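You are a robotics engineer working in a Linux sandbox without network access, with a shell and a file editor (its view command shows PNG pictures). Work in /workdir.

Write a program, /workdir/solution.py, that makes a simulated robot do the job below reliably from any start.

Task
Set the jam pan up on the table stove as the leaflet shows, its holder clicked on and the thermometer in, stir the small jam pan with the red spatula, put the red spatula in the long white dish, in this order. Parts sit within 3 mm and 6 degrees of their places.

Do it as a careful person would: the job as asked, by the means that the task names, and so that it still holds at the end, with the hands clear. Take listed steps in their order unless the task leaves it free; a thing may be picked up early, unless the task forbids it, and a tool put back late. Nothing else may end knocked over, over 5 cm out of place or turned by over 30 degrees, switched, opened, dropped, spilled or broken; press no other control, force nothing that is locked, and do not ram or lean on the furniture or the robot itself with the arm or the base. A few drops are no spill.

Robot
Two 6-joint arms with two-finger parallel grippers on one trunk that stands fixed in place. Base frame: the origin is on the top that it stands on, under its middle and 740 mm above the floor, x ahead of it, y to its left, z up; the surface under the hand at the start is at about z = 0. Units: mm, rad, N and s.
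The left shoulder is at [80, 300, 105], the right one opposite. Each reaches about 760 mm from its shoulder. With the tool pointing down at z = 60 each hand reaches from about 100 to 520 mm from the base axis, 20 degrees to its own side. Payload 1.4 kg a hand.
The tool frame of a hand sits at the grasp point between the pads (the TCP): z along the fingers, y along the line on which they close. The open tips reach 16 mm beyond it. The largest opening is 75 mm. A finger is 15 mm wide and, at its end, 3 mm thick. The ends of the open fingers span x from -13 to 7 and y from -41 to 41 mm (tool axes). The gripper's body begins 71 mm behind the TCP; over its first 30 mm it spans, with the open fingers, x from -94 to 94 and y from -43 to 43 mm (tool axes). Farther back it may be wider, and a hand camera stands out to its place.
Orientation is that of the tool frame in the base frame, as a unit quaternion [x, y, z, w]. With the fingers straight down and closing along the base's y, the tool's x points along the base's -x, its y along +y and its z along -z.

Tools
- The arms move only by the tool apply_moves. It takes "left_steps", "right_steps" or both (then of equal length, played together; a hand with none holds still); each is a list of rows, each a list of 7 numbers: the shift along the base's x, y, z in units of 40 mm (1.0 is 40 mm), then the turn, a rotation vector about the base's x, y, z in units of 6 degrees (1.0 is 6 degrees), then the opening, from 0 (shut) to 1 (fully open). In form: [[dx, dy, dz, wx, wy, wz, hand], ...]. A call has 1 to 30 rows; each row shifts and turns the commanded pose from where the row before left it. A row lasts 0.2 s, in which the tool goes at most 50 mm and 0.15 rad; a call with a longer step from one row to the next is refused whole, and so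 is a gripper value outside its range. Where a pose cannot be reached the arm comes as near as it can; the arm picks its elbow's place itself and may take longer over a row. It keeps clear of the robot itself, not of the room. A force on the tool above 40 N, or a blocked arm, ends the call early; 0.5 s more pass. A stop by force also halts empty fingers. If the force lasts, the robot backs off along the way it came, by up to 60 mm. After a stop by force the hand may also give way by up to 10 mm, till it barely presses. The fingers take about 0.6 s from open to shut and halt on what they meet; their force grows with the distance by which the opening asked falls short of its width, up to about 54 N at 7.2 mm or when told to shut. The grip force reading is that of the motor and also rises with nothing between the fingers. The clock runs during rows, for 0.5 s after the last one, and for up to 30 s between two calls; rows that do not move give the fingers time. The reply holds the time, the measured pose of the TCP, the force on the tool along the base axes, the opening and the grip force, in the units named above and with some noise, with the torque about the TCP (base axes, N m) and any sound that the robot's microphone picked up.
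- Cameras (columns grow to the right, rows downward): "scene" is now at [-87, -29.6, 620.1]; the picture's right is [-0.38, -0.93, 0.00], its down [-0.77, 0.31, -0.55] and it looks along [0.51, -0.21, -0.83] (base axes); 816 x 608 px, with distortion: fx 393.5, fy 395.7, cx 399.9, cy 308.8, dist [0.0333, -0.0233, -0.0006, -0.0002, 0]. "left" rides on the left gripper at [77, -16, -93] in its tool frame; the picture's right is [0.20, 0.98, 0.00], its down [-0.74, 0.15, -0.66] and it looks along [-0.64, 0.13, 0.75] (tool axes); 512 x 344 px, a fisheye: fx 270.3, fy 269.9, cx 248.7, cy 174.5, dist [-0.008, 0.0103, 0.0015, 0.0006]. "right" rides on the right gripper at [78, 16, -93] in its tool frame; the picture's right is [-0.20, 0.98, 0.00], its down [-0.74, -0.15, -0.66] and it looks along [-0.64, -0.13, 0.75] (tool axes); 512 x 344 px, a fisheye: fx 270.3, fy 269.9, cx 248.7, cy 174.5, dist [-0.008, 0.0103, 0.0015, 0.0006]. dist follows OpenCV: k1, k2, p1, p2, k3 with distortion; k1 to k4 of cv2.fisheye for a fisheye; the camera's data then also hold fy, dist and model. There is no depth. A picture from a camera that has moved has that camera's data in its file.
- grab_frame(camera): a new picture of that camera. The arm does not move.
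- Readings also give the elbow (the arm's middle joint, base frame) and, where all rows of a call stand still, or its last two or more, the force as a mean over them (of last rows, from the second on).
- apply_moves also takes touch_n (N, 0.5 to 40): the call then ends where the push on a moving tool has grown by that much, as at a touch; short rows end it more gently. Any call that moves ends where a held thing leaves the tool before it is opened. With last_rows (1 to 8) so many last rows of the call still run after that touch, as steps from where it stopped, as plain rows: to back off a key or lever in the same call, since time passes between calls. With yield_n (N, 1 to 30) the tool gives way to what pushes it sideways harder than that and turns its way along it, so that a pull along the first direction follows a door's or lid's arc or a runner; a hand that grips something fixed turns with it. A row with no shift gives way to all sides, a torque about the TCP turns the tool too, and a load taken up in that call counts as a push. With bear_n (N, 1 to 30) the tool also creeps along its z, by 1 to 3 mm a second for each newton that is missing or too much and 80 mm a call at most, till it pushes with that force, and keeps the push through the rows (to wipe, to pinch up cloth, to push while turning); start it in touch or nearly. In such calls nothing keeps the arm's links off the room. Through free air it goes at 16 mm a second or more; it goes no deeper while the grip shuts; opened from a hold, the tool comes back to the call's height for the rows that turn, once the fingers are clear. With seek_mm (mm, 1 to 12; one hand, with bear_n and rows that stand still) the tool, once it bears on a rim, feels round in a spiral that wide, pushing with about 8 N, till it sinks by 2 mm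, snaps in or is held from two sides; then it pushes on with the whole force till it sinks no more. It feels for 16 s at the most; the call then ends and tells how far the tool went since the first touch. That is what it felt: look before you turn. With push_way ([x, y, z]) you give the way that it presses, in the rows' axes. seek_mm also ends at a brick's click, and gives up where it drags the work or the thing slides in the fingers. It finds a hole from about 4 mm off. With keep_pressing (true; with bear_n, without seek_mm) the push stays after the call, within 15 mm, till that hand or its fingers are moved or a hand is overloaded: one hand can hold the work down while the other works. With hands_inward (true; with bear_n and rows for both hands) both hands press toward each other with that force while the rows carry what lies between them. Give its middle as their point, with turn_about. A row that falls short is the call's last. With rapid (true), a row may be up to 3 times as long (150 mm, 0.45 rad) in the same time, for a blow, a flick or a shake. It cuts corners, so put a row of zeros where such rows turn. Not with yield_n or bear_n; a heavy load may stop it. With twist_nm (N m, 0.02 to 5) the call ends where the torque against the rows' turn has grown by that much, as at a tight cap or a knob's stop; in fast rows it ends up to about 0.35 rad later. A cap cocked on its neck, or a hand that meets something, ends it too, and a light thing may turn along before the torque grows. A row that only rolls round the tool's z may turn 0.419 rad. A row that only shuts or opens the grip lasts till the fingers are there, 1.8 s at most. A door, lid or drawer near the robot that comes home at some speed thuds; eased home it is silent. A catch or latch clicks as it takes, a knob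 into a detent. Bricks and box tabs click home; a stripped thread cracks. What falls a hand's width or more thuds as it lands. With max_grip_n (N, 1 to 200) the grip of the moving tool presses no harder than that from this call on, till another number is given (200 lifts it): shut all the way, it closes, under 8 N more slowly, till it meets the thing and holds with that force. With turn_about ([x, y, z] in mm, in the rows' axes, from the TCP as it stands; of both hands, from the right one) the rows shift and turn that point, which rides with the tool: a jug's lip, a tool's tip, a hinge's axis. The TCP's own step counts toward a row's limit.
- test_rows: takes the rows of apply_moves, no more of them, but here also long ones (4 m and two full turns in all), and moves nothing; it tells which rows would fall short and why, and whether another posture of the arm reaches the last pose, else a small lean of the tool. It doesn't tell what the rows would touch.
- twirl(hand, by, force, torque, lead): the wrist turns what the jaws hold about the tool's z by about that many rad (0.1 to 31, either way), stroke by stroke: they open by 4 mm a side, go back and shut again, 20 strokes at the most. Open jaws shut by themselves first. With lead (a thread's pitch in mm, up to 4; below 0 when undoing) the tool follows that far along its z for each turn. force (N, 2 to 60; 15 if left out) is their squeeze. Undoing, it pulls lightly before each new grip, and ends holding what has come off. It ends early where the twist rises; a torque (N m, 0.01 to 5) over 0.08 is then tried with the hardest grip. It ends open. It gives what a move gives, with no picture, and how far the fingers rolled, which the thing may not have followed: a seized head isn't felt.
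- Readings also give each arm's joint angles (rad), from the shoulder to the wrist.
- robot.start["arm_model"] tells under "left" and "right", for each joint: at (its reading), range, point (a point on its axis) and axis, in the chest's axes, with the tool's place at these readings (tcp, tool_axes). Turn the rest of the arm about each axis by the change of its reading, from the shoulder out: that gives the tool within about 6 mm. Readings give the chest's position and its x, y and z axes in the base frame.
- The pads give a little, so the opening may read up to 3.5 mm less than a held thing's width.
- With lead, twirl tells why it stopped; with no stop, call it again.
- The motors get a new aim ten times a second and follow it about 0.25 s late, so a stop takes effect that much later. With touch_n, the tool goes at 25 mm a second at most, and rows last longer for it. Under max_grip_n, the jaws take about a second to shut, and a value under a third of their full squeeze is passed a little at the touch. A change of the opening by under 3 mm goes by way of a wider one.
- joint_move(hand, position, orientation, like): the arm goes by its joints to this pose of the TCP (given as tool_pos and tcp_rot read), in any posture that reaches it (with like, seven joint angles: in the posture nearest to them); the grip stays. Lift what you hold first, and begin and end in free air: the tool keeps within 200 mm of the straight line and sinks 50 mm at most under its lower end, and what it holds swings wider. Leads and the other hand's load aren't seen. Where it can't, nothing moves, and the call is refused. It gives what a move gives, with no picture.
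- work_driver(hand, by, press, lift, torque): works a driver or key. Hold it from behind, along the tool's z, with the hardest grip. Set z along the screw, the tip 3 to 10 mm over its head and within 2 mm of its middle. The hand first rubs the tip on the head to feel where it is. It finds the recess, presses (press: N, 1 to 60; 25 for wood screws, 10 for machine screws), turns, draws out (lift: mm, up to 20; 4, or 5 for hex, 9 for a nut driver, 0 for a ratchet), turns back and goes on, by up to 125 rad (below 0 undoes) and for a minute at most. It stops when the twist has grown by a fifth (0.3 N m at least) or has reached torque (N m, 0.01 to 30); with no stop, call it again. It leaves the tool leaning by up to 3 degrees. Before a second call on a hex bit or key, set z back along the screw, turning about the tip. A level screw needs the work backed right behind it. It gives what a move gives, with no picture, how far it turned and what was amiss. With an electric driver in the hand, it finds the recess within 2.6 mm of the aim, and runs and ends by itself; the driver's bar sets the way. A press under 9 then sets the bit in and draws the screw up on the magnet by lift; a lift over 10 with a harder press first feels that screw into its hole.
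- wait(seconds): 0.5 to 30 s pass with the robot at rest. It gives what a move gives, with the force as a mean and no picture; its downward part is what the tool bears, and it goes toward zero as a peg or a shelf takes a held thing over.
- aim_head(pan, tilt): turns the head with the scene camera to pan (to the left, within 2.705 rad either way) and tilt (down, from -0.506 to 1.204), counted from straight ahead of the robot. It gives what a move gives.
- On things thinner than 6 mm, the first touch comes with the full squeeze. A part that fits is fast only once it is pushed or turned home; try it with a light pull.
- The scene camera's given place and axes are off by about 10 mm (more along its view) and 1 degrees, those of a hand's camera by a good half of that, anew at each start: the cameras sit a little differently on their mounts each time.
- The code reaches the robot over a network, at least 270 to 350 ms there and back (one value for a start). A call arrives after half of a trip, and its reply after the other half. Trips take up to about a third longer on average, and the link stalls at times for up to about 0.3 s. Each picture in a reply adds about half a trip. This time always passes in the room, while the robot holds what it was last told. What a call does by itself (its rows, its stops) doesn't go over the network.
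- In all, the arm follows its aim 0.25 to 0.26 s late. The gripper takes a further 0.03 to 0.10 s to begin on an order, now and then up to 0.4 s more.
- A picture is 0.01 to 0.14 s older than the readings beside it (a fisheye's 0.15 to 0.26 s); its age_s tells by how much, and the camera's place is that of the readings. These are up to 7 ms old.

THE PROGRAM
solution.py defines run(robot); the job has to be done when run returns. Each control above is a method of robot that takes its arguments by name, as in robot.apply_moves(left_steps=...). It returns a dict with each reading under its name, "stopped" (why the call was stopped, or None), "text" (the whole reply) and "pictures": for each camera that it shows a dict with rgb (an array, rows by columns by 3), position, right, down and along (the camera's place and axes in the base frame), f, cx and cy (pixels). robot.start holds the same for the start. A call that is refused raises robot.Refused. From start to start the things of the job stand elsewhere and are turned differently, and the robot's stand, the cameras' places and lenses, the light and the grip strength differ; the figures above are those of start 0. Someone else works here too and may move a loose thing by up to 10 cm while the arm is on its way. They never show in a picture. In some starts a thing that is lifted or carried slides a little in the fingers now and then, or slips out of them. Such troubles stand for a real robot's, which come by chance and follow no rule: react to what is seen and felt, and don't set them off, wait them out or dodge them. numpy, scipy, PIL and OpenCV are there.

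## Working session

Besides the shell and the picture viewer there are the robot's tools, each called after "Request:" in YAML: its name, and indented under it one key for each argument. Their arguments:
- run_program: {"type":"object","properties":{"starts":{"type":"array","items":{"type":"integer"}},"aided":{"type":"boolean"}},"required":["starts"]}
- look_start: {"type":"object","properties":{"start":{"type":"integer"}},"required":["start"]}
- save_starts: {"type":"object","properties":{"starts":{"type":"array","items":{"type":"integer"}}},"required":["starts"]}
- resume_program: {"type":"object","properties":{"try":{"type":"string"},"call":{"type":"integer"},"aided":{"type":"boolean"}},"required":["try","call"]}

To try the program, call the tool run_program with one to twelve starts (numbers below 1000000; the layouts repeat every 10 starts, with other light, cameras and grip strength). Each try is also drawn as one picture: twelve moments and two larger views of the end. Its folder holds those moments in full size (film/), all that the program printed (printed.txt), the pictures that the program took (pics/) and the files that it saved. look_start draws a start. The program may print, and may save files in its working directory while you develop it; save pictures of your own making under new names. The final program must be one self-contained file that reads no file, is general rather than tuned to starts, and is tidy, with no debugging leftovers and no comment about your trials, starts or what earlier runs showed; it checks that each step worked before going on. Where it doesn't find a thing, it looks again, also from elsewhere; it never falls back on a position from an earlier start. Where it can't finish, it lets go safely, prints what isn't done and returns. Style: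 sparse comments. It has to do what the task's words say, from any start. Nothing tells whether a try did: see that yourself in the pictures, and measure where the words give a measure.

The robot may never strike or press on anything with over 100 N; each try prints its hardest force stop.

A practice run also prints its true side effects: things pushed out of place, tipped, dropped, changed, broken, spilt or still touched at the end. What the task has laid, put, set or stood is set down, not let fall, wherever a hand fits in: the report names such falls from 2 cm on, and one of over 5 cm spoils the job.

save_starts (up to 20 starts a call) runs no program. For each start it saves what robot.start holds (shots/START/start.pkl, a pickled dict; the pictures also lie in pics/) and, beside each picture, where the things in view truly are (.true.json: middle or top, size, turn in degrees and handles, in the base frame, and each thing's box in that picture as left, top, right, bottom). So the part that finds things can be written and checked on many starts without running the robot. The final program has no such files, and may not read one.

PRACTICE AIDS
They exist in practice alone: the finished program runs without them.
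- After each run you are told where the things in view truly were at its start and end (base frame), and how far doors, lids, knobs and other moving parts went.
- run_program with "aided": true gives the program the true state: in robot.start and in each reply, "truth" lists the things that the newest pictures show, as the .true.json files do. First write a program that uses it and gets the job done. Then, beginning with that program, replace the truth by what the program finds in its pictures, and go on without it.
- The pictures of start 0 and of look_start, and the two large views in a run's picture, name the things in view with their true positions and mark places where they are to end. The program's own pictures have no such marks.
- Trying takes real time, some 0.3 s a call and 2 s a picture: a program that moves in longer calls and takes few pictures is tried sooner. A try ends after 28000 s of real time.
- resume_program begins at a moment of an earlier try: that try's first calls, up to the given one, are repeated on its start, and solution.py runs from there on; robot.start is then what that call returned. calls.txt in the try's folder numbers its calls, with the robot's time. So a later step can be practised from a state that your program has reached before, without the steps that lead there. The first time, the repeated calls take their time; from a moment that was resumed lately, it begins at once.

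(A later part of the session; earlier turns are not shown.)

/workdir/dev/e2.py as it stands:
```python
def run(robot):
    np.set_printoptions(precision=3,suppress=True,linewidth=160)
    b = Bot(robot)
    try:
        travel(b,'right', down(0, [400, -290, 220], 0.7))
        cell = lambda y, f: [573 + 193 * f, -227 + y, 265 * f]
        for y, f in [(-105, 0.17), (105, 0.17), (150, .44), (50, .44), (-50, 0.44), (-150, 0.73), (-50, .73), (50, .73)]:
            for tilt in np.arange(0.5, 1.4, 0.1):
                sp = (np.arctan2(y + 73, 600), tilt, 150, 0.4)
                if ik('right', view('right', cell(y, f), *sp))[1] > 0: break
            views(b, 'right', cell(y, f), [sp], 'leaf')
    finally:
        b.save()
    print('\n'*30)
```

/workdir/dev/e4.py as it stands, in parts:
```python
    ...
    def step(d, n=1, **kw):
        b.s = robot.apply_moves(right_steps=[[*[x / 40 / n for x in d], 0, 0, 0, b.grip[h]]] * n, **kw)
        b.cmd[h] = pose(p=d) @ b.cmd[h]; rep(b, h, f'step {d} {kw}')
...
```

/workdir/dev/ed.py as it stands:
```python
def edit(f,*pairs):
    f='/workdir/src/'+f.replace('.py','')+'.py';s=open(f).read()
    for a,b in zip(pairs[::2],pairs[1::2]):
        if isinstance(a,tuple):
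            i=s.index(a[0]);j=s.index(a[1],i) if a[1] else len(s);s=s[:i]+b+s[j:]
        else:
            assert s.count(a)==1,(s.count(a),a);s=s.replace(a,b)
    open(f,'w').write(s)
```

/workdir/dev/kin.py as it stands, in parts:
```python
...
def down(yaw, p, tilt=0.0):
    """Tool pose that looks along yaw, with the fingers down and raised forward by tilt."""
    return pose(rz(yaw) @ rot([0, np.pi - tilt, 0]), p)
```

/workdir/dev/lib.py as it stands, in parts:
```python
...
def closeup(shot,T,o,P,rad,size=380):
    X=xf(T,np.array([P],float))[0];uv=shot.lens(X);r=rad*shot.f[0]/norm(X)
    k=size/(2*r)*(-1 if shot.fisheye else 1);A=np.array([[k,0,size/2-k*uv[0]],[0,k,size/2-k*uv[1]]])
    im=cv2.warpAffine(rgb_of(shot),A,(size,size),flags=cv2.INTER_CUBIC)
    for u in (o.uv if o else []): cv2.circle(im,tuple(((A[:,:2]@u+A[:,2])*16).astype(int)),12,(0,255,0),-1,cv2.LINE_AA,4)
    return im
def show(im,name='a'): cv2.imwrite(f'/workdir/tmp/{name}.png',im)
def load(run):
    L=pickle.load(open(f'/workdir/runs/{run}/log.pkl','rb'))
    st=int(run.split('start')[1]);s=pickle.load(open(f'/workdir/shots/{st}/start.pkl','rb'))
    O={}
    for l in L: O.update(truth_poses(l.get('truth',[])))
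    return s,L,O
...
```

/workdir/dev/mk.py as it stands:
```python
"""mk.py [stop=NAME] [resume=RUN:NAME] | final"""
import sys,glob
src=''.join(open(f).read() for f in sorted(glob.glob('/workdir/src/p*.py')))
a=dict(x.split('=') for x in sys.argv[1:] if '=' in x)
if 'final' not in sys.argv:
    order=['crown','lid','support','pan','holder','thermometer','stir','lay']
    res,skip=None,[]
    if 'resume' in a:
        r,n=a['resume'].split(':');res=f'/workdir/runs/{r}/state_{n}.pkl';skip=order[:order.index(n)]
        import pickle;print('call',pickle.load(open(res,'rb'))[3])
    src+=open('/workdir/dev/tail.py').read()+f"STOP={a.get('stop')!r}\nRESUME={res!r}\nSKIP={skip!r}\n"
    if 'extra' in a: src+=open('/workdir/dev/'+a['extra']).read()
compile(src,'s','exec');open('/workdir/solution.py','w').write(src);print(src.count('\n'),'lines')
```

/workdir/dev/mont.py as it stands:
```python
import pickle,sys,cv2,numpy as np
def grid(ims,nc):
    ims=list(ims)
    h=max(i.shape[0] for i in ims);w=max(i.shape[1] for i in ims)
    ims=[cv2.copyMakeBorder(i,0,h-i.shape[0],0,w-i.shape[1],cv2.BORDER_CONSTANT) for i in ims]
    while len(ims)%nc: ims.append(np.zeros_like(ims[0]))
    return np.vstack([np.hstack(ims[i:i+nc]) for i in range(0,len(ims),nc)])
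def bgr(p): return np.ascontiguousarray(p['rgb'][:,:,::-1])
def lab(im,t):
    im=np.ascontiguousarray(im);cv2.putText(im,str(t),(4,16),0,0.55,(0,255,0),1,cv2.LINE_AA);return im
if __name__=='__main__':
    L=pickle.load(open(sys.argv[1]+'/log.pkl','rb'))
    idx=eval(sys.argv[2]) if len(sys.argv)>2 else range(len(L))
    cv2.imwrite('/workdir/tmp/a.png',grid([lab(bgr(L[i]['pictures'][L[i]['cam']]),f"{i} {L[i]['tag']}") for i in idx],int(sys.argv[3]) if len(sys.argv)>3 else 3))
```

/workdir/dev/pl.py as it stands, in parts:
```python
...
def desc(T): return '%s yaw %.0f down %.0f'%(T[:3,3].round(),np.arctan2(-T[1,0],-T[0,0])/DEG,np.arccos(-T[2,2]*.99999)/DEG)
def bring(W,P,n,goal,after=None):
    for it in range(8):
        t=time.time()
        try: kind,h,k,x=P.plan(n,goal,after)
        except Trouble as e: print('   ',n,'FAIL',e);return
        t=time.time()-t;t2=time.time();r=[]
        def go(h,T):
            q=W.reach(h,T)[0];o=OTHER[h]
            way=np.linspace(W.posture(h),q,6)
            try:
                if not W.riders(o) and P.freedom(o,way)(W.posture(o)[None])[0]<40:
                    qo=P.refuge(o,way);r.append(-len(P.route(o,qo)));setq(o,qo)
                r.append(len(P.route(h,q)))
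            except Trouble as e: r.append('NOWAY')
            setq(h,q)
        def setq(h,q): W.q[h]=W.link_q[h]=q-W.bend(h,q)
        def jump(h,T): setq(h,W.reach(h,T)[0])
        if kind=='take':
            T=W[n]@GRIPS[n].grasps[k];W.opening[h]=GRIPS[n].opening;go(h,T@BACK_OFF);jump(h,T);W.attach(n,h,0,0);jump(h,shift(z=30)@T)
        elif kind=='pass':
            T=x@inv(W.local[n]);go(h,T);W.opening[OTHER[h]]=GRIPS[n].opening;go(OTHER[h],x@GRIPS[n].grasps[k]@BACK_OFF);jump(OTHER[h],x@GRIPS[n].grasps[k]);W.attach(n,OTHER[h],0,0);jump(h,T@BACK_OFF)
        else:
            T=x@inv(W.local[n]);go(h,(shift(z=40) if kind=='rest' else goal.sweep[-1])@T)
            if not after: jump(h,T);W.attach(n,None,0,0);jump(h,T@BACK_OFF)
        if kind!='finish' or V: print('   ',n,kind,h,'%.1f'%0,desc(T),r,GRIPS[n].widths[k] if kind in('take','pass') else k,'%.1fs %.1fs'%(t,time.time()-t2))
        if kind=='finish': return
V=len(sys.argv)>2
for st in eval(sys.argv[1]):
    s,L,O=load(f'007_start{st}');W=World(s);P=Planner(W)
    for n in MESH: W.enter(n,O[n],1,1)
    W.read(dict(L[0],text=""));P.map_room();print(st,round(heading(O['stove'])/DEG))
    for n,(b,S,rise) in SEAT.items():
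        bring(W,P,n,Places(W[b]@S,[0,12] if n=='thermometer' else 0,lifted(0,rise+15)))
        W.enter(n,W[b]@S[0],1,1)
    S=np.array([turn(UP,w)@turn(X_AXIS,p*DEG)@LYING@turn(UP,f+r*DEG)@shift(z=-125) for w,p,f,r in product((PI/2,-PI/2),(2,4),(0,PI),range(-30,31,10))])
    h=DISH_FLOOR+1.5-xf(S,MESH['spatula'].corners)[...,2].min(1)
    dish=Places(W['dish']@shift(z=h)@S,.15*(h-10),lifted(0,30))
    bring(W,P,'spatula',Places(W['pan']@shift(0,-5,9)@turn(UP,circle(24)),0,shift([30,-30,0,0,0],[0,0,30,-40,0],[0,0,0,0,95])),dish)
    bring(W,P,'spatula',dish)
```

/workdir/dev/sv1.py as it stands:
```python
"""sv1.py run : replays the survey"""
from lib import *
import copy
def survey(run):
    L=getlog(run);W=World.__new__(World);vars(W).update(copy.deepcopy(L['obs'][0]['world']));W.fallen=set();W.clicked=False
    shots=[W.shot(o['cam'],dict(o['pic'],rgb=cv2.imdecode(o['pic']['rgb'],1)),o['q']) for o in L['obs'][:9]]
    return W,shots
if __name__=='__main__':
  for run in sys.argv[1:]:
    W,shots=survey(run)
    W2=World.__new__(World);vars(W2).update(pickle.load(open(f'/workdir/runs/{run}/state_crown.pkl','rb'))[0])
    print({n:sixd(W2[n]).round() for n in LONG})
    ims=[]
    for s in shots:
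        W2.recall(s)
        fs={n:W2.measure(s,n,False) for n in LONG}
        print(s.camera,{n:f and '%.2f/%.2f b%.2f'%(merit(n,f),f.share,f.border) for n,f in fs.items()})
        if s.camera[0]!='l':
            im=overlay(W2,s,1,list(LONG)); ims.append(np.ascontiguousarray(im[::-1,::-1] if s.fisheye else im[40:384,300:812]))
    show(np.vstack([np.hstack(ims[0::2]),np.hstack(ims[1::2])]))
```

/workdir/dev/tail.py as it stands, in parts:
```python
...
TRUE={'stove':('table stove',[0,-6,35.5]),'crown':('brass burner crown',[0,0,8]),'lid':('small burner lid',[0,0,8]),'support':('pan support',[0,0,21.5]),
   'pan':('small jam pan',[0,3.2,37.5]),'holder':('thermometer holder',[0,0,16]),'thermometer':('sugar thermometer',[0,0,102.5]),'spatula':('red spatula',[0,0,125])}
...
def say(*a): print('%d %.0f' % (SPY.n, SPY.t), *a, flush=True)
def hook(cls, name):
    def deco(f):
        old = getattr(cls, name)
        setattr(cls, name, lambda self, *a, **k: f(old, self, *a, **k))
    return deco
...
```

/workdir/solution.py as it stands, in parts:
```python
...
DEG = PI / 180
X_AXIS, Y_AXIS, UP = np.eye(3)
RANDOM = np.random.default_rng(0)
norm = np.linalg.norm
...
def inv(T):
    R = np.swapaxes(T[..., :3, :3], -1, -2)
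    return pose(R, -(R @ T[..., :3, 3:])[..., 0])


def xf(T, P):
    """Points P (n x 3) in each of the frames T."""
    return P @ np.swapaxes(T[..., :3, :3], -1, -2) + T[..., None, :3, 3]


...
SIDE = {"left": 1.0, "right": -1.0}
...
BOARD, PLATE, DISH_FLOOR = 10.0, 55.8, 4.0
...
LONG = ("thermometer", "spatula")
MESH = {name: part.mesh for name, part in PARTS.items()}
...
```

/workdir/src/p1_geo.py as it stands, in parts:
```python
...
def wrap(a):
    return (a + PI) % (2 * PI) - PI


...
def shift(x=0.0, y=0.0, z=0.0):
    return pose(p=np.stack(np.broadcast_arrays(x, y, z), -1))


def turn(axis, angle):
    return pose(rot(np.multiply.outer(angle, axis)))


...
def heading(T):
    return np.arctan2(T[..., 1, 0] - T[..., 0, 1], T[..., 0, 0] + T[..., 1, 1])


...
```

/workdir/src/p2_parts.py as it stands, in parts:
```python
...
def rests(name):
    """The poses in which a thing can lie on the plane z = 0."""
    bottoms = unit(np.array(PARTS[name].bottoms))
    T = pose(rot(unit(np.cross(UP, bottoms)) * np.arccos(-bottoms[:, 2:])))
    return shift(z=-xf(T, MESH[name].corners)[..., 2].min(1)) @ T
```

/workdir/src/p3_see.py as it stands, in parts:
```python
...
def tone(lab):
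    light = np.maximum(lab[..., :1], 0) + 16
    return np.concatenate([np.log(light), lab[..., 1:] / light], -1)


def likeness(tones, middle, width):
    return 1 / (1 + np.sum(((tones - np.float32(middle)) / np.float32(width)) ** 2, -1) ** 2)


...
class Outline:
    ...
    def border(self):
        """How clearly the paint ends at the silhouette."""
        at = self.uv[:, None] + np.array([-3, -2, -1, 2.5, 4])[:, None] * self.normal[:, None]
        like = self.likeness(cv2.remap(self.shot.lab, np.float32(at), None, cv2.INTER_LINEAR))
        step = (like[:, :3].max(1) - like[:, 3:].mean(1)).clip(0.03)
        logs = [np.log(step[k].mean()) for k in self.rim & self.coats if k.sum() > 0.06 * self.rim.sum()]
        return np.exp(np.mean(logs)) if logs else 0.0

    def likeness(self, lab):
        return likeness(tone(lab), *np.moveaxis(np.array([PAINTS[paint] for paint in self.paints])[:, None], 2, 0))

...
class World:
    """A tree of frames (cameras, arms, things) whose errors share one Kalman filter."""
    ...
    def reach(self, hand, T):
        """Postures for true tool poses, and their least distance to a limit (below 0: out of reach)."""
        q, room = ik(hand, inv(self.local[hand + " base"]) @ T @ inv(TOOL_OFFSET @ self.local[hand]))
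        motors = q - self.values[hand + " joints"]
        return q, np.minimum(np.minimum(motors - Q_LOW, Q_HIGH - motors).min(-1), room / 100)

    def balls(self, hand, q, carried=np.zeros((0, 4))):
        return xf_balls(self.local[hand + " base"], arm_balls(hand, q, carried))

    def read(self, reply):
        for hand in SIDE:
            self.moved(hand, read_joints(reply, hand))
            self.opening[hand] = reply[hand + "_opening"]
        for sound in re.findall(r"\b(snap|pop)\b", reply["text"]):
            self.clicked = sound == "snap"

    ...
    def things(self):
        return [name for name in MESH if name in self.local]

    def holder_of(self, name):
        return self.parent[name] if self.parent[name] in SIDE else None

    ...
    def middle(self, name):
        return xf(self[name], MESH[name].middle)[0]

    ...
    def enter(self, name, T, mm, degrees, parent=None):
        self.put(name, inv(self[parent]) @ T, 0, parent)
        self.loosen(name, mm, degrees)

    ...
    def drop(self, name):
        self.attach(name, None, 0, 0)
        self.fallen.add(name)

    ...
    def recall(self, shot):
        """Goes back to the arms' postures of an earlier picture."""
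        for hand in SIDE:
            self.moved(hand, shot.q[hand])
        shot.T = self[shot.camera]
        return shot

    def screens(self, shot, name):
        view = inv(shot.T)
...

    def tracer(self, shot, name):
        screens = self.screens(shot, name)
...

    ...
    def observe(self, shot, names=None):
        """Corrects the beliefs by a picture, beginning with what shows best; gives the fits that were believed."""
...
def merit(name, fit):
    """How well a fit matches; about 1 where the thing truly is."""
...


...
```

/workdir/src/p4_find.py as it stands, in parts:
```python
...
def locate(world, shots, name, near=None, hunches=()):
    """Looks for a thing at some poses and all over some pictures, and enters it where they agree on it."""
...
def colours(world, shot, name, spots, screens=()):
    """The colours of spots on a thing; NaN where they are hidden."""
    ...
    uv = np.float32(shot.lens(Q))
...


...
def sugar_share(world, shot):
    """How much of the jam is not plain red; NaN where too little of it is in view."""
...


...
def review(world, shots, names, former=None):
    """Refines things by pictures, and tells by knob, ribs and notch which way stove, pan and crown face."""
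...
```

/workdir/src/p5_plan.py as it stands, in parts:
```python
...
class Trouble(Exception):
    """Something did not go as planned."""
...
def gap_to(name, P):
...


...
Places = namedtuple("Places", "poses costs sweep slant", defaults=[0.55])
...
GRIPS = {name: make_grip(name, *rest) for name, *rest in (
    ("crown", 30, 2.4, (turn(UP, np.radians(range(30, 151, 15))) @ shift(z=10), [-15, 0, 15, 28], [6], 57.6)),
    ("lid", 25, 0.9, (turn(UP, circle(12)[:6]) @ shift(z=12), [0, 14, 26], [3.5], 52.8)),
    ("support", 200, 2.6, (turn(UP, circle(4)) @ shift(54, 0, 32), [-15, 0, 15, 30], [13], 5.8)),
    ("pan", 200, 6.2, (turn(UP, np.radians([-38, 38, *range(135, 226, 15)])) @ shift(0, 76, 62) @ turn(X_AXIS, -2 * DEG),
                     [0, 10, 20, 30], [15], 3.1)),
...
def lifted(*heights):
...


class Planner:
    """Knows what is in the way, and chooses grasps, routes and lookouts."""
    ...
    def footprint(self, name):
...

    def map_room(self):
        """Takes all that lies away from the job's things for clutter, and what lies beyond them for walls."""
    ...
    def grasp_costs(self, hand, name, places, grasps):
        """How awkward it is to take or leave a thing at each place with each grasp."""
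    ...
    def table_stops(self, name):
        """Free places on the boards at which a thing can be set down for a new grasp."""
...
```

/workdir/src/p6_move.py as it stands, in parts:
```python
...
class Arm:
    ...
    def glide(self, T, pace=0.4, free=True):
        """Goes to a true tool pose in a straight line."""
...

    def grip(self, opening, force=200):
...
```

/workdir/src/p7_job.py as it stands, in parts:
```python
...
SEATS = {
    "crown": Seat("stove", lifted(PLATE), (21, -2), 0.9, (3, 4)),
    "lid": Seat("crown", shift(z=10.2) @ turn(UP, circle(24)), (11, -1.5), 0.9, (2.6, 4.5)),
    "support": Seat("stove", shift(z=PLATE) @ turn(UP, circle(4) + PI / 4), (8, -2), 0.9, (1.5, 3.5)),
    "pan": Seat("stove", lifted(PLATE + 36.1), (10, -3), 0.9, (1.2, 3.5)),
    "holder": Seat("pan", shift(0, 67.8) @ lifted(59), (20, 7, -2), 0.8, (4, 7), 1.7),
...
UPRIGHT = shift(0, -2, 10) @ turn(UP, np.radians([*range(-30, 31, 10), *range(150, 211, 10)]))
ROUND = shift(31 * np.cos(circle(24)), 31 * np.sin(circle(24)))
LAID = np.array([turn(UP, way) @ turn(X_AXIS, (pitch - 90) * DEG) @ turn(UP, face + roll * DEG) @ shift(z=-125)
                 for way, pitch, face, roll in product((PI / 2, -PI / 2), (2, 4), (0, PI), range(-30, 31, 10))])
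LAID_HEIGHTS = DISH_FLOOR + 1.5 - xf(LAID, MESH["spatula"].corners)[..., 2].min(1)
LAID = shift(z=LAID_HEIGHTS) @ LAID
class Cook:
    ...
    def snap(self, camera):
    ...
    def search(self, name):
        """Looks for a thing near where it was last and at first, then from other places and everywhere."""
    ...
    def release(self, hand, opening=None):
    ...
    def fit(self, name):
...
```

```bash
cd /workdir/dev && cat > e.py <<'E'
from ed import edit
edit('p4_find',('def sugar_share','def notch_votes'),'''def jam_is_plain(world, shot):
    """Whether the jam is in view and shows no more sugar."""
    spots = np.array([(x, y, 25) for x, y in product(range(-36, 37, 3), repeat=2) if np.hypot(x, y) < 38])
    redness = tone(colours(world, shot, "pan", spots, world.screens(shot, None)))[:, 1]
    return np.mean(redness > 0.7) > max(0.87 * np.isfinite(redness).mean(), 0.35)


''')
edit('p7_job','sugar_share(world, self.snap(camera)) < 0.15','jam_is_plain(world, self.snap(camera))')
edit('p5_plan','''{"finish": self.grasp_costs(hand, name, goal, grasps[hand])}''','''{"finish": np.where(grip.final, self.grasp_costs(hand, name, goal, grasps[hand]), np.inf)}''')
E
python e.py
python - <<'E'
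s=open('pl.py').read()
i=s.index("V=len(sys.argv)")
s=s[:i]+'''V=len(sys.argv)>2
def setup(st):
    s,L,O=load(f'007_start{st}');W=World(s);P=Planner(W)
    for n in MESH: W.enter(n,O[n],1,1)
    W.read(dict(L[0],text=""));P.map_room();print(st,round(heading(O['stove'])/DEG));return W,P
def goal_of(W,n):
    if n in SEATS: return (Places(W[SEATS[n].base]@SEATS[n].poses,0,lifted(0,SEATS[n].heights[0]+10)),)
    return Places(W['pan']@UPRIGHT,6 * UPRIGHT[:, 0, 1] ** 2, np.r_[ROUND[::3], lifted(90)]),Places(W["dish"] @ LAID, 0.15 * (LAID_HEIGHTS - 10), lifted(0, 30))
if __name__=='__main__':
  for st in eval(sys.argv[1]):
    W,P=setup(st)
    for n,s in SEATS.items():
        bring(W,P,n,*goal_of(W,n));W.enter(n,W[s.base]@s.poses[0],1,1)
    bring(W,P,'spatula',*goal_of(W,'spatula'));print('    k',round(heading(inv(W['pan'])@W['spatula'])/DEG))
    bring(W,P,'spatula',goal_of(W,'spatula')[1])
'''
s=s.replace("kind,h,'%.1f'%0,desc(T),r,","kind,h[0],desc(T) if V else '',r,")
open('pl.py','w').write(s)
E
cat > sv2.py <<'E'
from sv1 import *
for run in sorted(os.path.basename(d) for p in sys.argv[1:] for d in glob.glob('/workdir/runs/'+p+'*')):
    world,shots=survey(run);t=time.time();O=load('007_start'+run[-1])[2]
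    for name in list(MESH)[:5]: locate(world, shots[::3], name)
    for shot in shots: world.observe(world.recall(shot))
    for name in MESH:
        if name not in world.local: locate(world, shots, name)
    review(world, shots, MESH)
    out=[]
    for n in MESH:
        if n not in world.local: out.append(n+' MISSING');continue
        d=norm(world.middle(n)-xf(O[n],MESH[n].middle));sym={'lid':999,'support':4,'dish':2}.get(n,1)
        a=abs(wrap(heading(world[n]@inv(O[n]))*sym))/sym/DEG
        if d>22 or a>8: out.append('%s %.0f %.0f'%(n,d,a))
    print(run,'%.0fs'%(time.time()-t),*out,flush=True)
E
(python sv2.py 021 020 019 > o1 2>&1 &) ; python pl.py "range(10)" | tr -d '\n' | sed 's/\([0-9] -*[0-9]*    \)/\n\1/g; s/   */ | /g' | cut -c1-400; sleep 200; cat o1
```

```text
0 99 | crown take r | [1] 57.6 0.0s 0.0s | lid take r | [2] 52.8 0.2s 0.1s | support take r | [1] 5.8 0.0s 0.0s | pan take r | [2] 3.1 0.1s 0.1s | holder take r | [3] 35.8 1.4s 0.7s | holder rest r | [2] 179 1.2s 0.1s | holder take r | [1] 35.8 0.0s 0.0s | thermometer take r | [2] 28.7 5.6s 0.1s | thermometer pass r | [2, 2] 9.5 0.0s 0.4s | spatula take r | [-2, 1] 19.6 2.3s 0.6s | spatula pass r 
1 166 | crown take r | [1] 57.6 0.0s 0.0s | lid take r | [2] 52.8 0.2s 0.1s | support take l | [-1, 1] 5.8 0.0s 0.2s | pan take l | [2] 3.1 0.0s 0.1s | holder take r | [-2, 1] 35.8 1.6s 0.4s | holder rest r | [1] 261 1.5s 0.0s | holder take l | [-1, 3] 35.8 0.0s 2.2s | thermometer take r | [-1, 1] 28.7 0.0s 0.6s | spatula take r | [2] 19.6 0.7s 0.2s | k 150
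2 170 | crown take r | [1] 57.6 0.0s 0.0s | lid take r | [2] 52.8 0.1s 0.0s | support take r | [2] 5.8 0.0s 0.1s | pan take r | [1] 3.1 0.0s 0.0s | holder take r | [3] 35.8 1.9s 1.0s | holder rest r | [2] 252 1.9s 0.1s | holder take r | [2] 27.7 0.0s 0.1s | thermometer take r | [2] 28.7 6.1s 0.1s | thermometer pass r | [2, 2] 28.7 0.0s 0.4s | thermometer pass l | [-1, 1, 1] 9.5 0.0s 1.0s | spatula
3 174 | crown take r | [1] 57.6 0.0s 0.0s | lid take r | [2] 52.8 0.3s 0.1s | support take l | [-1, 1] 5.8 0.1s 0.5s | pan take l | [2] 3.1 0.0s 0.1s | holder take r | [-1, 1] 35.8 1.8s 0.4s | holder rest r | [1] 264 1.6s 0.0s | holder take l | [-1, 2] 35.8 0.0s 0.7s | thermometer take r | [-1, 1] 28.7 0.1s 0.5s | spatula take r | [1] 19.6 0.7s 0.0s | k 150
4 -75 | crown take r | [1] 57.6 0.0s 0.0s | lid take r | [2] 52.8 0.2s 0.1s | support take r | [2] 5.8 0.0s 0.1s | pan take r | [2] 3.1 0.0s 0.1s | holder take r | [2] 35.8 0.0s 0.4s | thermometer take r | [2] 28.7 7.5s 0.1s | thermometer pass r | [2, 1] 9.5 0.0s 0.3s | spatula take r | [-2, 2] 19.6 2.6s 0.6s | spatula pass r | [-1, 2, 2] 19.6 0.4s 7.1s | spatula pass l | [-1, 1, 1] 19.6 0.5s 0.9s
5 92 | crown take r | [1] 57.6 0.0s 0.0s | lid take r | [2] 52.8 0.3s 0.1s | support take l | [-1, 1] 5.8 0.0s 0.4s | pan take l | [2] 3.1 0.0s 0.1s | holder take r | [-1, 1] 35.8 1.9s 0.5s | holder rest r | [1] 282 1.7s 0.0s | holder take r | [1] 27.7 0.0s 0.0s | thermometer take r | [2] 28.7 6.9s 0.1s | thermometer pass r | [1, 2] 9.5 0.0s 0.2s | spatula take r | [-2, 1] 19.6 2.7s 0.7s | spatula
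6 -81 | crown take r | [1] 57.6 0.0s 0.0s | lid take r | [2] 52.8 0.2s 0.0s | support take r | [2] 5.8 0.0s 0.1s | pan take r | [2] 3.1 0.0s 0.1s | holder take r | [2] 35.8 0.0s 0.2s | thermometer take r | [2] 28.7 6.3s 0.1s | thermometer pass r | [3, 1] 9.5 0.0s 0.7s | thermometer pass l | [-1, 1, 1] 28.7 0.0s 0.7s | spatula take r | [2] 19.6 2.4s 0.3s | spatula pass r | [3, 1] 8.6 0.5s 0.7s | sp
7 99 | crown take r | [1] 57.6 0.0s 0.0s | lid take r | [2] 52.8 0.2s 0.1s | support take r | [2] 5.8 0.0s 0.2s | pan take r | [2] 3.1 0.0s 0.1s | holder take r | [2] 35.8 1.4s 0.2s | holder rest r | [2] 172 1.5s 0.1s | holder take r | [2] 35.8 0.0s 0.0s | thermometer take r | [2] 28.7 8.0s 0.1s | thermometer pass r | [2, 2] 9.5 0.0s 0.2s | spatula take r | [-1, 2] 19.6 2.4s 0.7s | spatula pass r 
8 15 | crown take r | [1] 57.6 0.0s 0.0s | lid take r | [2] 52.8 0.2s 0.1s | support take r | [1] 5.8 0.0s 0.0s | pan take l | [-1, 1] 3.1 0.3s 0.6s | pan rest l | [1] 24 0.3s 0.1s | pan take r | [-1, 1] 3.1 0.0s 0.3s | holder take r | [2] 27.7 0.0s 0.2s | thermometer take r | [2] 28.7 9.1s 0.2s | thermometer pass r | [2, 3] 28.7 0.0s 0.5s | spatula take r | [-1, 1] 19.6 2.5s 0.4s | spatula pass r
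9 -97 | crown take r | [1] 57.6 0.0s 0.0s | lid take r | [2] 52.8 0.2s 0.1s | support take r | [2] 5.8 0.0s 0.1s | pan take r | [2] 3.1 0.0s 0.1s | holder take r | [3] 35.8 0.0s 0.5s | thermometer take r | [2] 28.7 6.9s 0.2s | thermometer pass r | [2, 1] 9.5 0.0s 0.2s | thermometer pass l | [-2, 1, 2] 28.7 0.0s 0.8s | spatula take r | [2] 19.6 2.1s 0.3s | spatula pass r | [2, 1] 19.6 0.4s 0.5s | s
019_start20 61s dish 27 0
019_start22 64s
019_start25 73s
019_start28 54s
019_start31 47s
019_start34 68s crown MISSING
```

```bash
cd /workdir/dev && python - <<'E'
s=open('pl.py').read()
i=s.index("        if kind!='finish' or V");j=s.index("        if kind=='finish': return")
s=s[:i]+'''        if V: print('   ',n,kind,h,desc(T),r,GRIPS[n].widths[k] if kind in('take','pass') else k,'%.1fs %.1fs'%(t,time.time()-t2))
        else: print(kind[0]+h[0]+('%.0f'%GRIPS[n].widths[k] if kind in('take','pass') else '')+'!'*('NOWAY' in r),end=' ' if kind!='finish' else '; ',flush=True)
'''+s[j:]
s=s.replace("print('   ',n,'FAIL',e)","print('FAIL',end='; ')").replace("print(st,round(heading(O['stove'])/DEG))","print('\\n',st,end=': ')").replace("/DEG))\n    bring","/DEG),end=' ')\n    bring").replace("'    k'","'k'")
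open('pl.py','w').write(s)
E
cat > pf.py <<'E'
"""pf.py name layouts count : plans from random fallen poses"""
import sys;n,lay,cnt=sys.argv[1:4];del sys.argv[1:]
from pl import *
R=np.random.default_rng(1)
for st in eval(lay):
    W0,P0=setup(st);start=W0.middle(n)
    for m,s in SEATS.items():
        if m==n: break
        W0.enter(m,W0[s.base]@s.poses[0],1,1)
    for i in range(int(cnt)):
        W=deepcopy(W0);P=Planner(W);P.first=P0.first;P.unknown=P0.unknown.copy();P.meetings=P0.meetings
        rs=rests(n);T=turn(UP,heading(W0[n]@inv(rs[0]))+R.normal(0,.5 if n in LONG else 2))@rs[i%len(rs)]
        for _ in range(99):
            U=shift(*(start[:2]+R.normal(0,35,2)-xf(T,MESH[n].middle)[0,:2]),BOARD)@T
            if min(gap_to(o,xf(inv(W[o])@shift(z=12)@U,MESH[n].skin)).min() for o in W.things() if o!=n)>6: break
        W.enter(n,U,1,1);W.drop(n);P.map_room();bring(W,P,n,*goal_of(W,n))
E
python pf.py holder "(0,1,2,4,8)" 8; python pf.py thermometer "(0,1,9)" 6;python pf.py spatula "(0,1,5)" 6; for n in lid crown support pan; do python pf.py $n "(0,1,8)" 6; done; echo; cat o1
```

```text
 0: tr36 fr; tr36 rr tl36 rl tr36 fr; tr36 rr tl36 rl tr36 fr; tr36 rr tl36 rl tr36 fr; tr28 rr tl36 rl tr36 fr; tr28 rr tl36 rl tr36 fr; FAIL; FAIL; 
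 1: tr36 rr tl36 fl; tr28 rr tl36 rl tl36 fl; FAIL; FAIL; FAIL; FAIL; FAIL; FAIL; 
 2: tr36 rr tr28 fr; tr28 rr tl36 rl tr28 fr; tr36 rr tr36 rr tr28 fr; tr36 rr tl36 rl tr36 rr tr28 fr; tr28 rr tr36 rr tr28 fr; tr28 rr tr36 rr tr28 fr; tr28 rr tl36 rl tr28 fr; FAIL; 
 4: tr36 fr; tr36 rr tr36 fr; tr36 rr tl36 rl tr36 fr; FAIL; tr28 rr tr36 rr tr36 fr; tr28 rr tr36 rr tr36 fr; FAIL; tr28 rr tr36 rr tr36 fr; 
 8: tr36 rr tr28 fr; tr28 rr tr36 rr tr28 fr; tr36 rr tr36 rr tr28 fr; tr36 rr tl36 rl tl36 fl; tr28 rr tr36 rr tr28 fr; tr28 rr tr36 rr tr36 rr tr28 fr; FAIL; FAIL; 
 0: tr29 pr10 fl; tr29 pr10 fl; tr29 pr10 fl; tr29 pr10 fl; tr29 pr10 fl; FAIL; 
 1: tr29 fr; tr29 fr; tr29 fr; tr29 fr; tr29 fr; tr29 fr; 
 9: tr29 pr10 pl29 fr; tr29 pr29 pl29 fr; tr29 pr10 pl29 fr; tr29 pr10 pl29 fr; tr29 pr29 pl29 pr29 pl29 fr; tr29 pr10 pl29 fr; 
 0: tr20 pr9 fl; tr20 pr9 fl; tr20 pr9 fl; tr20 pr9 fl; tr20 pr9 fl; tr20 pr9 fl; 
 1: tr20 fr; tr20 pr9 pl20 fr; tr20 fr; tr20 fr; tr20 fr; tr20 fr; 
 5: tr20 pr9 fl; tr20 pr9 fl; tr20 pr9 fl; tr20 pr9 fl; tr20 pr9 fl; tr20 pr9 fl; 
 0: tr53 fr; tr53 fr; tr53 fr; tr53 fr; tr53 fr; tr53 fr; 
 1: tr53 fr; tr53 fr; tr53 fr; tr53 fr; tr53 fr; tr53 fr; 
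 8: tr53 fr; tr53 fr; tr53 fr; tr53 fr; tr53 fr; tr53 fr; 
 0: tr58 fr; tr58 fr; tr58 fr; tr58 fr; tr58 fr; tr58 fr; 
 1: tr58 fr; tr58 fr; tr58 fr; tr58 fr; tr58 fr; tr58 fr; 
 8: tr58 fr; tr58 fr; tr58 fr; tr58 fr; tr58 fr; tr58 fr; 
 0: tr6 fr; tr6 fr; tr6 fr; tr6 fr; tr6 fr; tr6 fr; 
 1: tl6 fl; tl6 fl; tl6 fl; tl6 fl; tl6 fl; tl6 fl; 
 8: tr6 fr; tr6 fr; tr6 fr; tr6 fr; tr6 fr; tr6 fr; 
 0: tl3 rl tr3 fr; tr3 fr; tr3 fr; tl3 rl tr3 fr; tr3 fr; tl3 rl tr3 fr; 
 1: tl3 fl; tl3 fl; tl3 fl; tl3 fl; tl3 fl; tl3 fl; 
 8: tl3 rl tr3 fr; tr3 fr; tl3 rl tr3 fr; tr3 fr; tr3 fr; tl3 rl tr3 fr; 
019_start20 61s dish 27 0
019_start22 64s
019_start25 73s
019_start28 54s
019_start31 47s
019_start34 68s crown MISSING
020_start40 57s
020_start41 62s stove 25 0 spatula 23 0 lid 23 0 thermometer 24 0 crown 23 1 holder 23 1
020_start42 53s thermometer 110 2
020_start44 55s thermometer 106 0
020_start45 64s
020_start48 55s
021_start102 59s spatula 28 0 dish 26 1 thermometer MISSING
021_start115 54s
021_start1238 57s
```

```bash
cd /workdir/dev && cat > sv3.py <<'E'
from sv1 import *
import lib
name=sys.argv[1];old=lib.agreement;ims=[]
def ag(W,shots,n,T):
    r=old(W,shots,n,T)
    if n==name and r[0]>.45:
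        print('  %.2f'%r[0],xf(T,MESH[n].middle)[0].round(),xf(r[1],MESH[n].middle)[0].round(),round(heading(r[1]@inv(O[n]))/DEG),*V)
        if r[0]>.66:
            W=deepcopy(W);W.enter(n,r[1],1,1);W.recall(r[2]);ims.append(closeup(r[2],r[3].T,W.tracer(r[2],n)(r[3].T),MESH[n].middle,1.4*MESH[n].radius,300))
    V.clear();return r
V=[];om=World.measure
def me(W,s,n,w=True):
    f=om(W,s,n,w)
    if f: V.append('%s %.2f/%.2f'%(s.camera[0],merit(n,f),f.cover))
    return f
World.measure=me;lib.agreement=ag
for run in sys.argv[2:]:
    world,shots=survey(run);O=load('007_start'+run[-1])[2];print(run,xf(O[name],MESH[name].middle))
    for n in list(MESH)[:5]: locate(world, shots[::3], n)
    for shot in shots: world.observe(world.recall(shot))
    V.clear()
    for n in MESH:
        if n not in world.local and n in ('dish',name): locate(world, shots, n)
if ims: show(np.hstack(ims[:5]))
E
python sv3.py thermometer 020_start42 020_start44 021_start102; tail -n +16 o1
```

```text
020_start42 [[ 371. -686.   28.]]
  0.57 [ 408. -585.   27.] [ 410. -583.   26.] 0 s 0.63/0.37 s 0.59/0.00 r 0.72/0.57 s 0.64/0.58 r 0.69/0.55
  0.66 [ 372. -675.   27.] [ 374. -674.   26.] 2 r 1.13/0.49 s 1.40/0.00 s 0.15/0.12 r 1.22/0.22 l 1.48/0.00
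020_start44 [[ 372. -684.   28.]]
  0.72 [ 425. -592.   27.] [ 427. -592.   24.] 0 r 0.80/0.97 s 0.54/0.00 s 0.70/0.96 r 0.82/0.93 s 0.68/0.58 l 1.27/0.00
  0.50 [ 388. -592.   27.] [ 386. -593.   25.] -178 r 0.73/0.02 s 0.28/0.36 r 0.66/0.67 s 0.63/0.42 s 0.55/0.72 l 0.51/0.46
  0.71 [ 372. -680.   27.] [ 376. -677.   26.] 0 r 1.11/0.59 s 1.39/0.00 s 0.88/0.06 r 1.05/0.14 l 1.19/0.00
  0.55 [ 390. -592.   27.] [ 388. -592.   25.] -1 r 0.55/0.99 s 0.33/0.00 s 0.57/0.96 r 0.74/0.73 s 0.52/0.52 l 1.17/0.00
  0.53 [ 348. -680.   27.] [ 346. -677.   23.] -178 r 0.53/0.58 s 1.54/0.00 r 0.89/0.00 l 0.72/0.77
021_start102 [[ 371. -686.   28.]]
  0.45 [ 390. -580.   27.] [ 390. -580.   27.] -178 r 0.88/0.00 s 0.33/0.20 r 0.75/0.20 s 0.94/0.16 s 0.59/0.70 l 0.53/0.06
  0.56 [ 410. -582.   27.] [ 411. -580.   26.] 0 s 0.68/0.67 s 0.48/0.00 r 0.61/0.43 s 0.73/0.67 r 0.46/0.49
  0.64 [ 372. -670.   27.] [ 374. -668.   26.] 1 r 1.13/0.49 s 1.15/0.00 s 0.78/0.00 r 0.94/0.16 l 1.62/0.00
021_start2344 54s
021_start34561 64s
```

View /workdir/tmp/a.png

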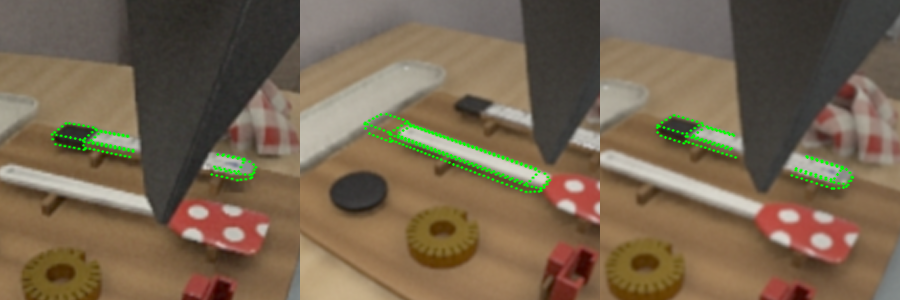

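```bash
cd /workdir/dev && pkill -f sv2.py; cat > e.py <<'E'
from ed import edit
edit('p1_geo','from scipy.spatial.transform import Rotation\n','from scipy.spatial.transform import Rotation\nfrom scipy.stats import gmean\n')
edit('p3_see','score border count','score borders count',
'''    def border(self):
        """How clearly the paint ends at the silhouette."""''','''    def borders(self):
        """How clearly each main paint ends at the silhouette."""''',
('        logs = [np.log(step','    def likeness('),'''        return [step[k].mean() for k in self.rim & self.coats if k.sum() > 0.06 * self.rim.sum()] or [0.03]

''','outline.border()','outline.borders()',
'def merit(name, fit):','def merit(name, fit, pool=gmean):','fit.border ** 0.35','pool(fit.borders) ** 0.35')
edit('p4_find','views.append((merit(name, fit), fit','views.append((merit(name, fit, min), fit','if merit(name, fit) > 0.6 and','if merit(name, fit, min) > 0.6 and')
edit('p5_plan',
'''        spots, dish = np.concatenate(spots), world.middle("dish")
''','''        spots, dish = np.concatenate(spots), np.full(3, np.inf)
''',
'''        cv2.fillConvexPoly(self.height, self.footprint("dish"), 0)
''','''        if "dish" in world.local:
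            dish = world.middle("dish")
            cv2.fillConvexPoly(self.height, self.footprint("dish"), 0)
''')
edit('p7_job',
'''        for name in MESH:
            if name not in world.local:
                self.search(name)
        self.planner.map_room()
''','''        self.planner.map_room()
        for name in MESH:
            if name not in world.local:
                self.search(name)
''',
'''        for near in 2 * spots + 4 * [None]:
            for hand in SIDE:
                point = [380, 300 * SIDE[hand] + RANDOM.uniform(-350, 350), 0] if near is None else near
''','''        for near, aside in [*product(2 * spots, [0]), *product([None], (550, 300, 50, 450, 650, 150))]:
            for hand in SIDE:
                point = [380, aside * SIDE[hand], 0] if near is None else near
''',
'''                return review(world, shots, [name], former)
''','''                review(world, shots, [name], former)
                return self.planner.map_room()
''',
'''                    arm.bearing = 0
                    arm.grip(75)
''','''                    self.release(hand, GRIPS[name].opening)
''',
'''                world.drop(name)
            self.search(name)
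        self.planner.map_room()
''','''            self.search(name)
''')
E
python e.py; sed -i 's/d>22/d>30/' sv2.py; (python sv2.py 021 020 019 > o1 2>&1 &)
cat > pf2.py <<'E'
import sys;del sys.argv[1:]
from pl import *
n='holder';W,P=setup(1)
for m,s in SEATS.items():
    if m==n: break
    W.enter(m,W[s.base]@s.poses[0],1,1)
S=P.table_stops(n);g=GRIPS[n];print(len(g.grasps),len(S.poses))
for h in SIDE:
    c=P.grasp_costs(h,n,S,g.grasps);T=S.poses[:,None]@g.grasps;down=np.arccos(-T[...,2,2]*.9999)/DEG
    key=np.c_[(xf(S.poses,MESH[n].middle[None])[:,0,:2]/100).round(),S.poses[:,2,1].round()]
    for k in np.unique(key,axis=0):
        m=(key==k).all(1);ok=np.isfinite(c[m]);print(h,k,m.sum(),ok.sum(),np.unique(down[m][ok&(g.widths>30)].round())[-3:])
E
python pf2.py
```

```text
 1: 114 288
left [ 3. -2. -1.] 13 7 [30. 45.]
left [ 3. -2.  0.] 24 8 [40. 45. 50.]
left [ 3. -2.  1.] 13 2 [30. 45.]
left [ 3.  4. -1.] 9 142 [30. 40. 45.]
left [3. 4. 1.] 9 49 [30. 40. 45.]
left [ 4. -2. -1.] 11 7 [45.]
left [ 4. -2.  1.] 11 2 [45.]
left [ 4.  4. -1.] 39 523 [15. 30. 45.]
left [4. 4. 0.] 48 813 [40. 45. 50.]
left [4. 4. 1.] 39 204 [15. 30. 45.]
left [ 5.  4. -1.] 24 294 [15. 30. 45.]
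left [5. 4. 0.] 24 353 [40. 45. 50.]
left [5. 4. 1.] 24 114 [15. 30. 45.]
right [ 3. -2. -1.] 13 195 [30. 40. 45.]
right [ 3. -2.  0.] 24 427 [40. 45. 50.]
right [ 3. -2.  1.] 13 77 [15. 30. 45.]
right [ 3.  4. -1.] 9 0 []
right [3. 4. 1.] 9 0 []
right [ 4. -2. -1.] 11 163 [30. 40. 45.]
right [ 4. -2.  1.] 11 58 [15. 30. 45.]
right [ 4.  4. -1.] 39 0 []
right [4. 4. 0.] 48 0 []
right [4. 4. 1.] 39 0 []
right [ 5.  4. -1.] 24 0 []
right [5. 4. 0.] 24 0 []
right [5. 4. 1.] 24 0 []
```

```bash
cd /workdir/dev && cat > pf3.py <<'E'
import sys
src=open('pf.py').read().replace("bring(W,P,n,*goal_of(W,n))","why(W,P,n)")
def why(W,P,n):
    g=GRIPS[n];here=Places(W[n][None],0,lifted(0,30));cnt=lambda:[int(np.isfinite(P.grasp_costs(h,n,here,g.grasps)).sum()) for h in SIDE]
    a=cnt();H=P.height.copy();P.height=H.clip(None,80);b=cnt();P.height=H.clip(None,8);c=cnt();P.room=[];d=cnt();P.clearance=lambda balls,w:np.full(balls.shape[:-2],50.);e=cnt()
    print(W.middle(n).round(),a,b,c,d,e)
exec(src)
E
python pf3.py holder "(0,1)" 8; grep -n -A24 "^def finger_balls" ../src/p1_geo.py
```

```text
 0: [ 274. -499.   26.] [0, 27] [0, 27] [0, 28] [0, 28] [0, 30]
[ 277. -495.   24.] [0, 16] [0, 16] [0, 17] [0, 17] [0, 23]
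[ 266. -498.   24.] [0, 3] [0, 3] [0, 3] [0, 3] [0, 5]
[ 247. -492.   25.] [0, 10] [0, 10] [0, 10] [0, 10] [0, 13]
[ 240. -528.   26.] [0, 6] [0, 6] [0, 6] [0, 6] [0, 6]
[ 247. -521.   26.] [0, 16] [0, 16] [0, 17] [0, 17] [0, 19]
[ 237. -511.   28.] [0, 5] [0, 5] [0, 5] [0, 5] [0, 9]
[ 291. -476.   28.] [0, 5] [0, 5] [0, 5] [0, 5] [0, 7]

 1: [ 173. -221.   26.] [3, 12] [3, 12] [3, 12] [4, 12] [9, 13]
[ 246. -207.   24.] [2, 16] [2, 16] [2, 17] [2, 17] [12, 21]
[ 200. -228.   24.] [1, 3] [1, 3] [1, 3] [1, 3] [10, 11]
[ 261. -192.   25.] [1, 4] [1, 4] [1, 4] [1, 4] [6, 4]
[ 181. -209.   26.] [0, 10] [0, 10] [0, 10] [8, 10] [12, 16]
[ 196. -239.   26.] [0, 8] [0, 8] [0, 8] [2, 8] [6, 11]
[ 206. -218.   28.] [0, 5] [0, 5] [0, 5] [3, 5] [9, 9]
[ 240. -233.   28.] [0, 5] [0, 5] [0, 5] [0, 5] [0, 5]
175:def finger_balls(opening):
176-    return np.array([(x, side * (opening / 2 + y), z, 0.5)
177-                     for z, n in ((15.5, 2), (6, 3), (-6, 3), (-20, 3), (-36, 4), (-53, 4))
178-                     for x in np.linspace(finger_back(z), 7, n) for y in (0, finger_thickness(z)) for side in (1, -1)])
179-
180-
181-def palm_balls(hand):
182-    y = -18 * SIDE[hand]
183-    return np.array([(x, y, -82, 23) for x, y in product((-72, -40, -8), (-38, 0, 38))]
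184-                    + [(-44, 0, -125, 32), (-44, 0, -166, 34), (85, y, -102, 20), (55, y * 0.7, -110, 12),
185-                       (25, y * 0.4, -116, 12), (0, y * 0.2, -120, 12)], float)
186-
187-
188-def arm_balls(hand, q, carried):
189-    """Balls (x, y, z, radius) that cover an arm, followed by those that its tool carries."""
190-    frames = link_frames(hand, q)
191-    groups = [(1, np.array([(0, 0, z, 38) for z in (0, 55, 110, 165, 215)] + [(0, 0, 264, 50)])),
192-              (2, np.array([(45, 0, 50, 50), (100, 0, 60, 42), (150, 0, 60, 40), (200, 0, 60, 40), (245, 0, 60, 42)])),
193-              (3, np.array([(35, 0, 0, 36), (74, 0, 40, 40)])), (6, np.r_[palm_balls(hand), carried])]
194-    return np.concatenate([xf_balls(frames[i], balls) for i, balls in groups], -2)
195-
196-
197-def dots(P):
198-    return np.concatenate([P, 0 * P[..., :1]], -1)
199-
```

```bash
cd /workdir/dev && cat > pf3.py <<'E'
import sys
src=open('pf.py').read().replace("bring(W,P,n,*goal_of(W,n))","why(W,P,n)")
def why(W,P,n):
    g=GRIPS[n];here=Places(W[n][None],0,lifted(0,30));c=P.grasp_costs('right',n,here,g.grasps)[0];T=W[n]@g.grasps
    down=np.arccos(-T[:,2,2]*.9999)/DEG;S=P.table_stops(n);at=P.grasp_costs('right',n,S,g.grasps).min(0)
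    m=W.reach('right',T)[1]
    print(W.middle(n).round(),' '.join('%d:%.0f/%.2f/%.0f/%.0f'%(k,down[k],m[k],c[k],at[k]) for k in np.flatnonzero((down<20)|np.isfinite(c))[:10]))
exec(src)
E
python pf3.py holder "(1,)" 8
```

```text
 1: [ 267. -203.   26.] 0:20/0.26/2/6 1:10/0.41/1/6 2:1/0.54/1/6 3:10/0.39/1/5 4:20/0.25/1/5 5:30/0.10/1/6 9:10/-0.62/inf/6 10:1/-0.69/inf/6 11:10/-0.75/inf/5 16:10/0.41/1/5
[ 270. -199.   24.] 27:15/-0.86/inf/6 28:1/-0.90/inf/6 29:15/-0.94/inf/5 63:15/0.32/1/6 64:1/0.56/1/6 65:15/0.35/1/6 66:30/0.11/1/6 74:20/0.38/1/6 75:1/0.41/1/6 76:20/0.18/1/6
[ 259. -202.   24.] 38:30/0.48/2/6 39:15/0.42/1/6 40:1/0.37/1/6 41:15/0.35/1/6 51:15/0.34/1/6 52:1/0.34/1/6 53:15/0.35/1/6
[ 240. -196.   25.] 34:14/0.37/1/inf 35:1/0.47/1/inf 36:16/0.25/1/inf 37:31/0.03/5/inf 56:16/-0.89/inf/inf 57:1/-0.93/inf/inf 58:14/-0.96/inf/inf
[ 233. -232.   26.] 76:33/0.15/1/6 77:13/0.20/1/6 78:7/0.15/1/inf 82:27/0.33/1/inf 83:7/0.41/1/inf 84:13/0.29/1/7 85:33/0.22/1/6 98:33/0.13/2/6 99:13/0.14/2/6 100:7/0.21/1/inf
[ 240. -225.   26.] 72:7/0.43/1/inf 73:13/0.17/2/inf 88:13/-0.66/inf/6 89:7/-0.80/inf/inf 94:7/0.43/1/inf 95:13/0.29/1/6 110:13/-0.71/inf/6 111:7/-0.83/inf/inf
[ 230. -215.   28.] 79:10/0.45/1/inf 80:10/0.33/1/inf 81:10/0.23/1/inf 82:10/0.11/2/inf 101:10/0.37/inf/inf 102:10/0.24/4/inf 103:10/0.14/3/inf 104:10/0.11/5/inf
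[ 284. -180.   28.] 70:10/0.53/3/inf 71:10/0.43/4/inf 90:10/0.20/3/inf 91:10/-0.05/inf/inf 92:10/0.42/1/inf 93:10/0.51/0/inf 94:30/0.35/1/inf 95:50/0.24/1/6 111:30/0.23/1/inf 112:10/0.20/1/inf
```

```bash
cd /workdir/dev && cat > x_drop.py <<'E'
DROPS=dict(DROPS)
XR=np.random.default_rng(int(abs(hash(str(DROPS)))%1000))
@hook(Cook,'take')
def _(old,C,name,hand,k):
    W=C.world;free=not W.holder_of(name);old(C,name,hand,k)
    if free and W.holder_of(name) and DROPS.get(name,0)>0:
        DROPS[name]-=1;A=C.arms[hand]
        A.glide(shift(*XR.normal(0,14,2)*(XR.random()<.7),XR.uniform(-12,5))@W[hand],.5)
        A.grip(W.opening[hand]+6);raise Trouble('INJECTED '+name)
@hook(Cook,'search')
def _(old,C,name):
    t0=time.process_time()
    try: old(C,name)
    finally:
        t=SPY.truth.get(TRUE[name][0]);W=C.world
        if t: say('FOUND?',W.middle(name).round(),'tilt %.0f'%(np.arccos(W[name][2,2]*.9999)/DEG),'TRUE',t['centre'],t['yaw'],t['tilt'],t['foot_top_z'],'cpu %.0f'%(time.process_time()-t0))
E
python - <<'E'
s=open('mk.py').read()
s=s.replace("    if 'extra' in a:","    if 'drops' in a: a['extra']='x_drop.py';src+='DROPS=%r\\n'%[(x.split(':')[0],int(x.split(':')[1])) for x in a['drops'].split(',')]\n    if 'extra' in a:")
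open('mk.py','w').write(s)
E
cd ..; python dev/mk.py resume=021_start66:holder drops=holder:5 stop=thermometer; sleep 420; cat dev/o1
```

```text
call 127
2045 lines
019_start20 47s
019_start22 47s
019_start25 57s
019_start28 53s
019_start31 65s
019_start34 70s crown MISSING
020_start40 60s
020_start41 57s
```

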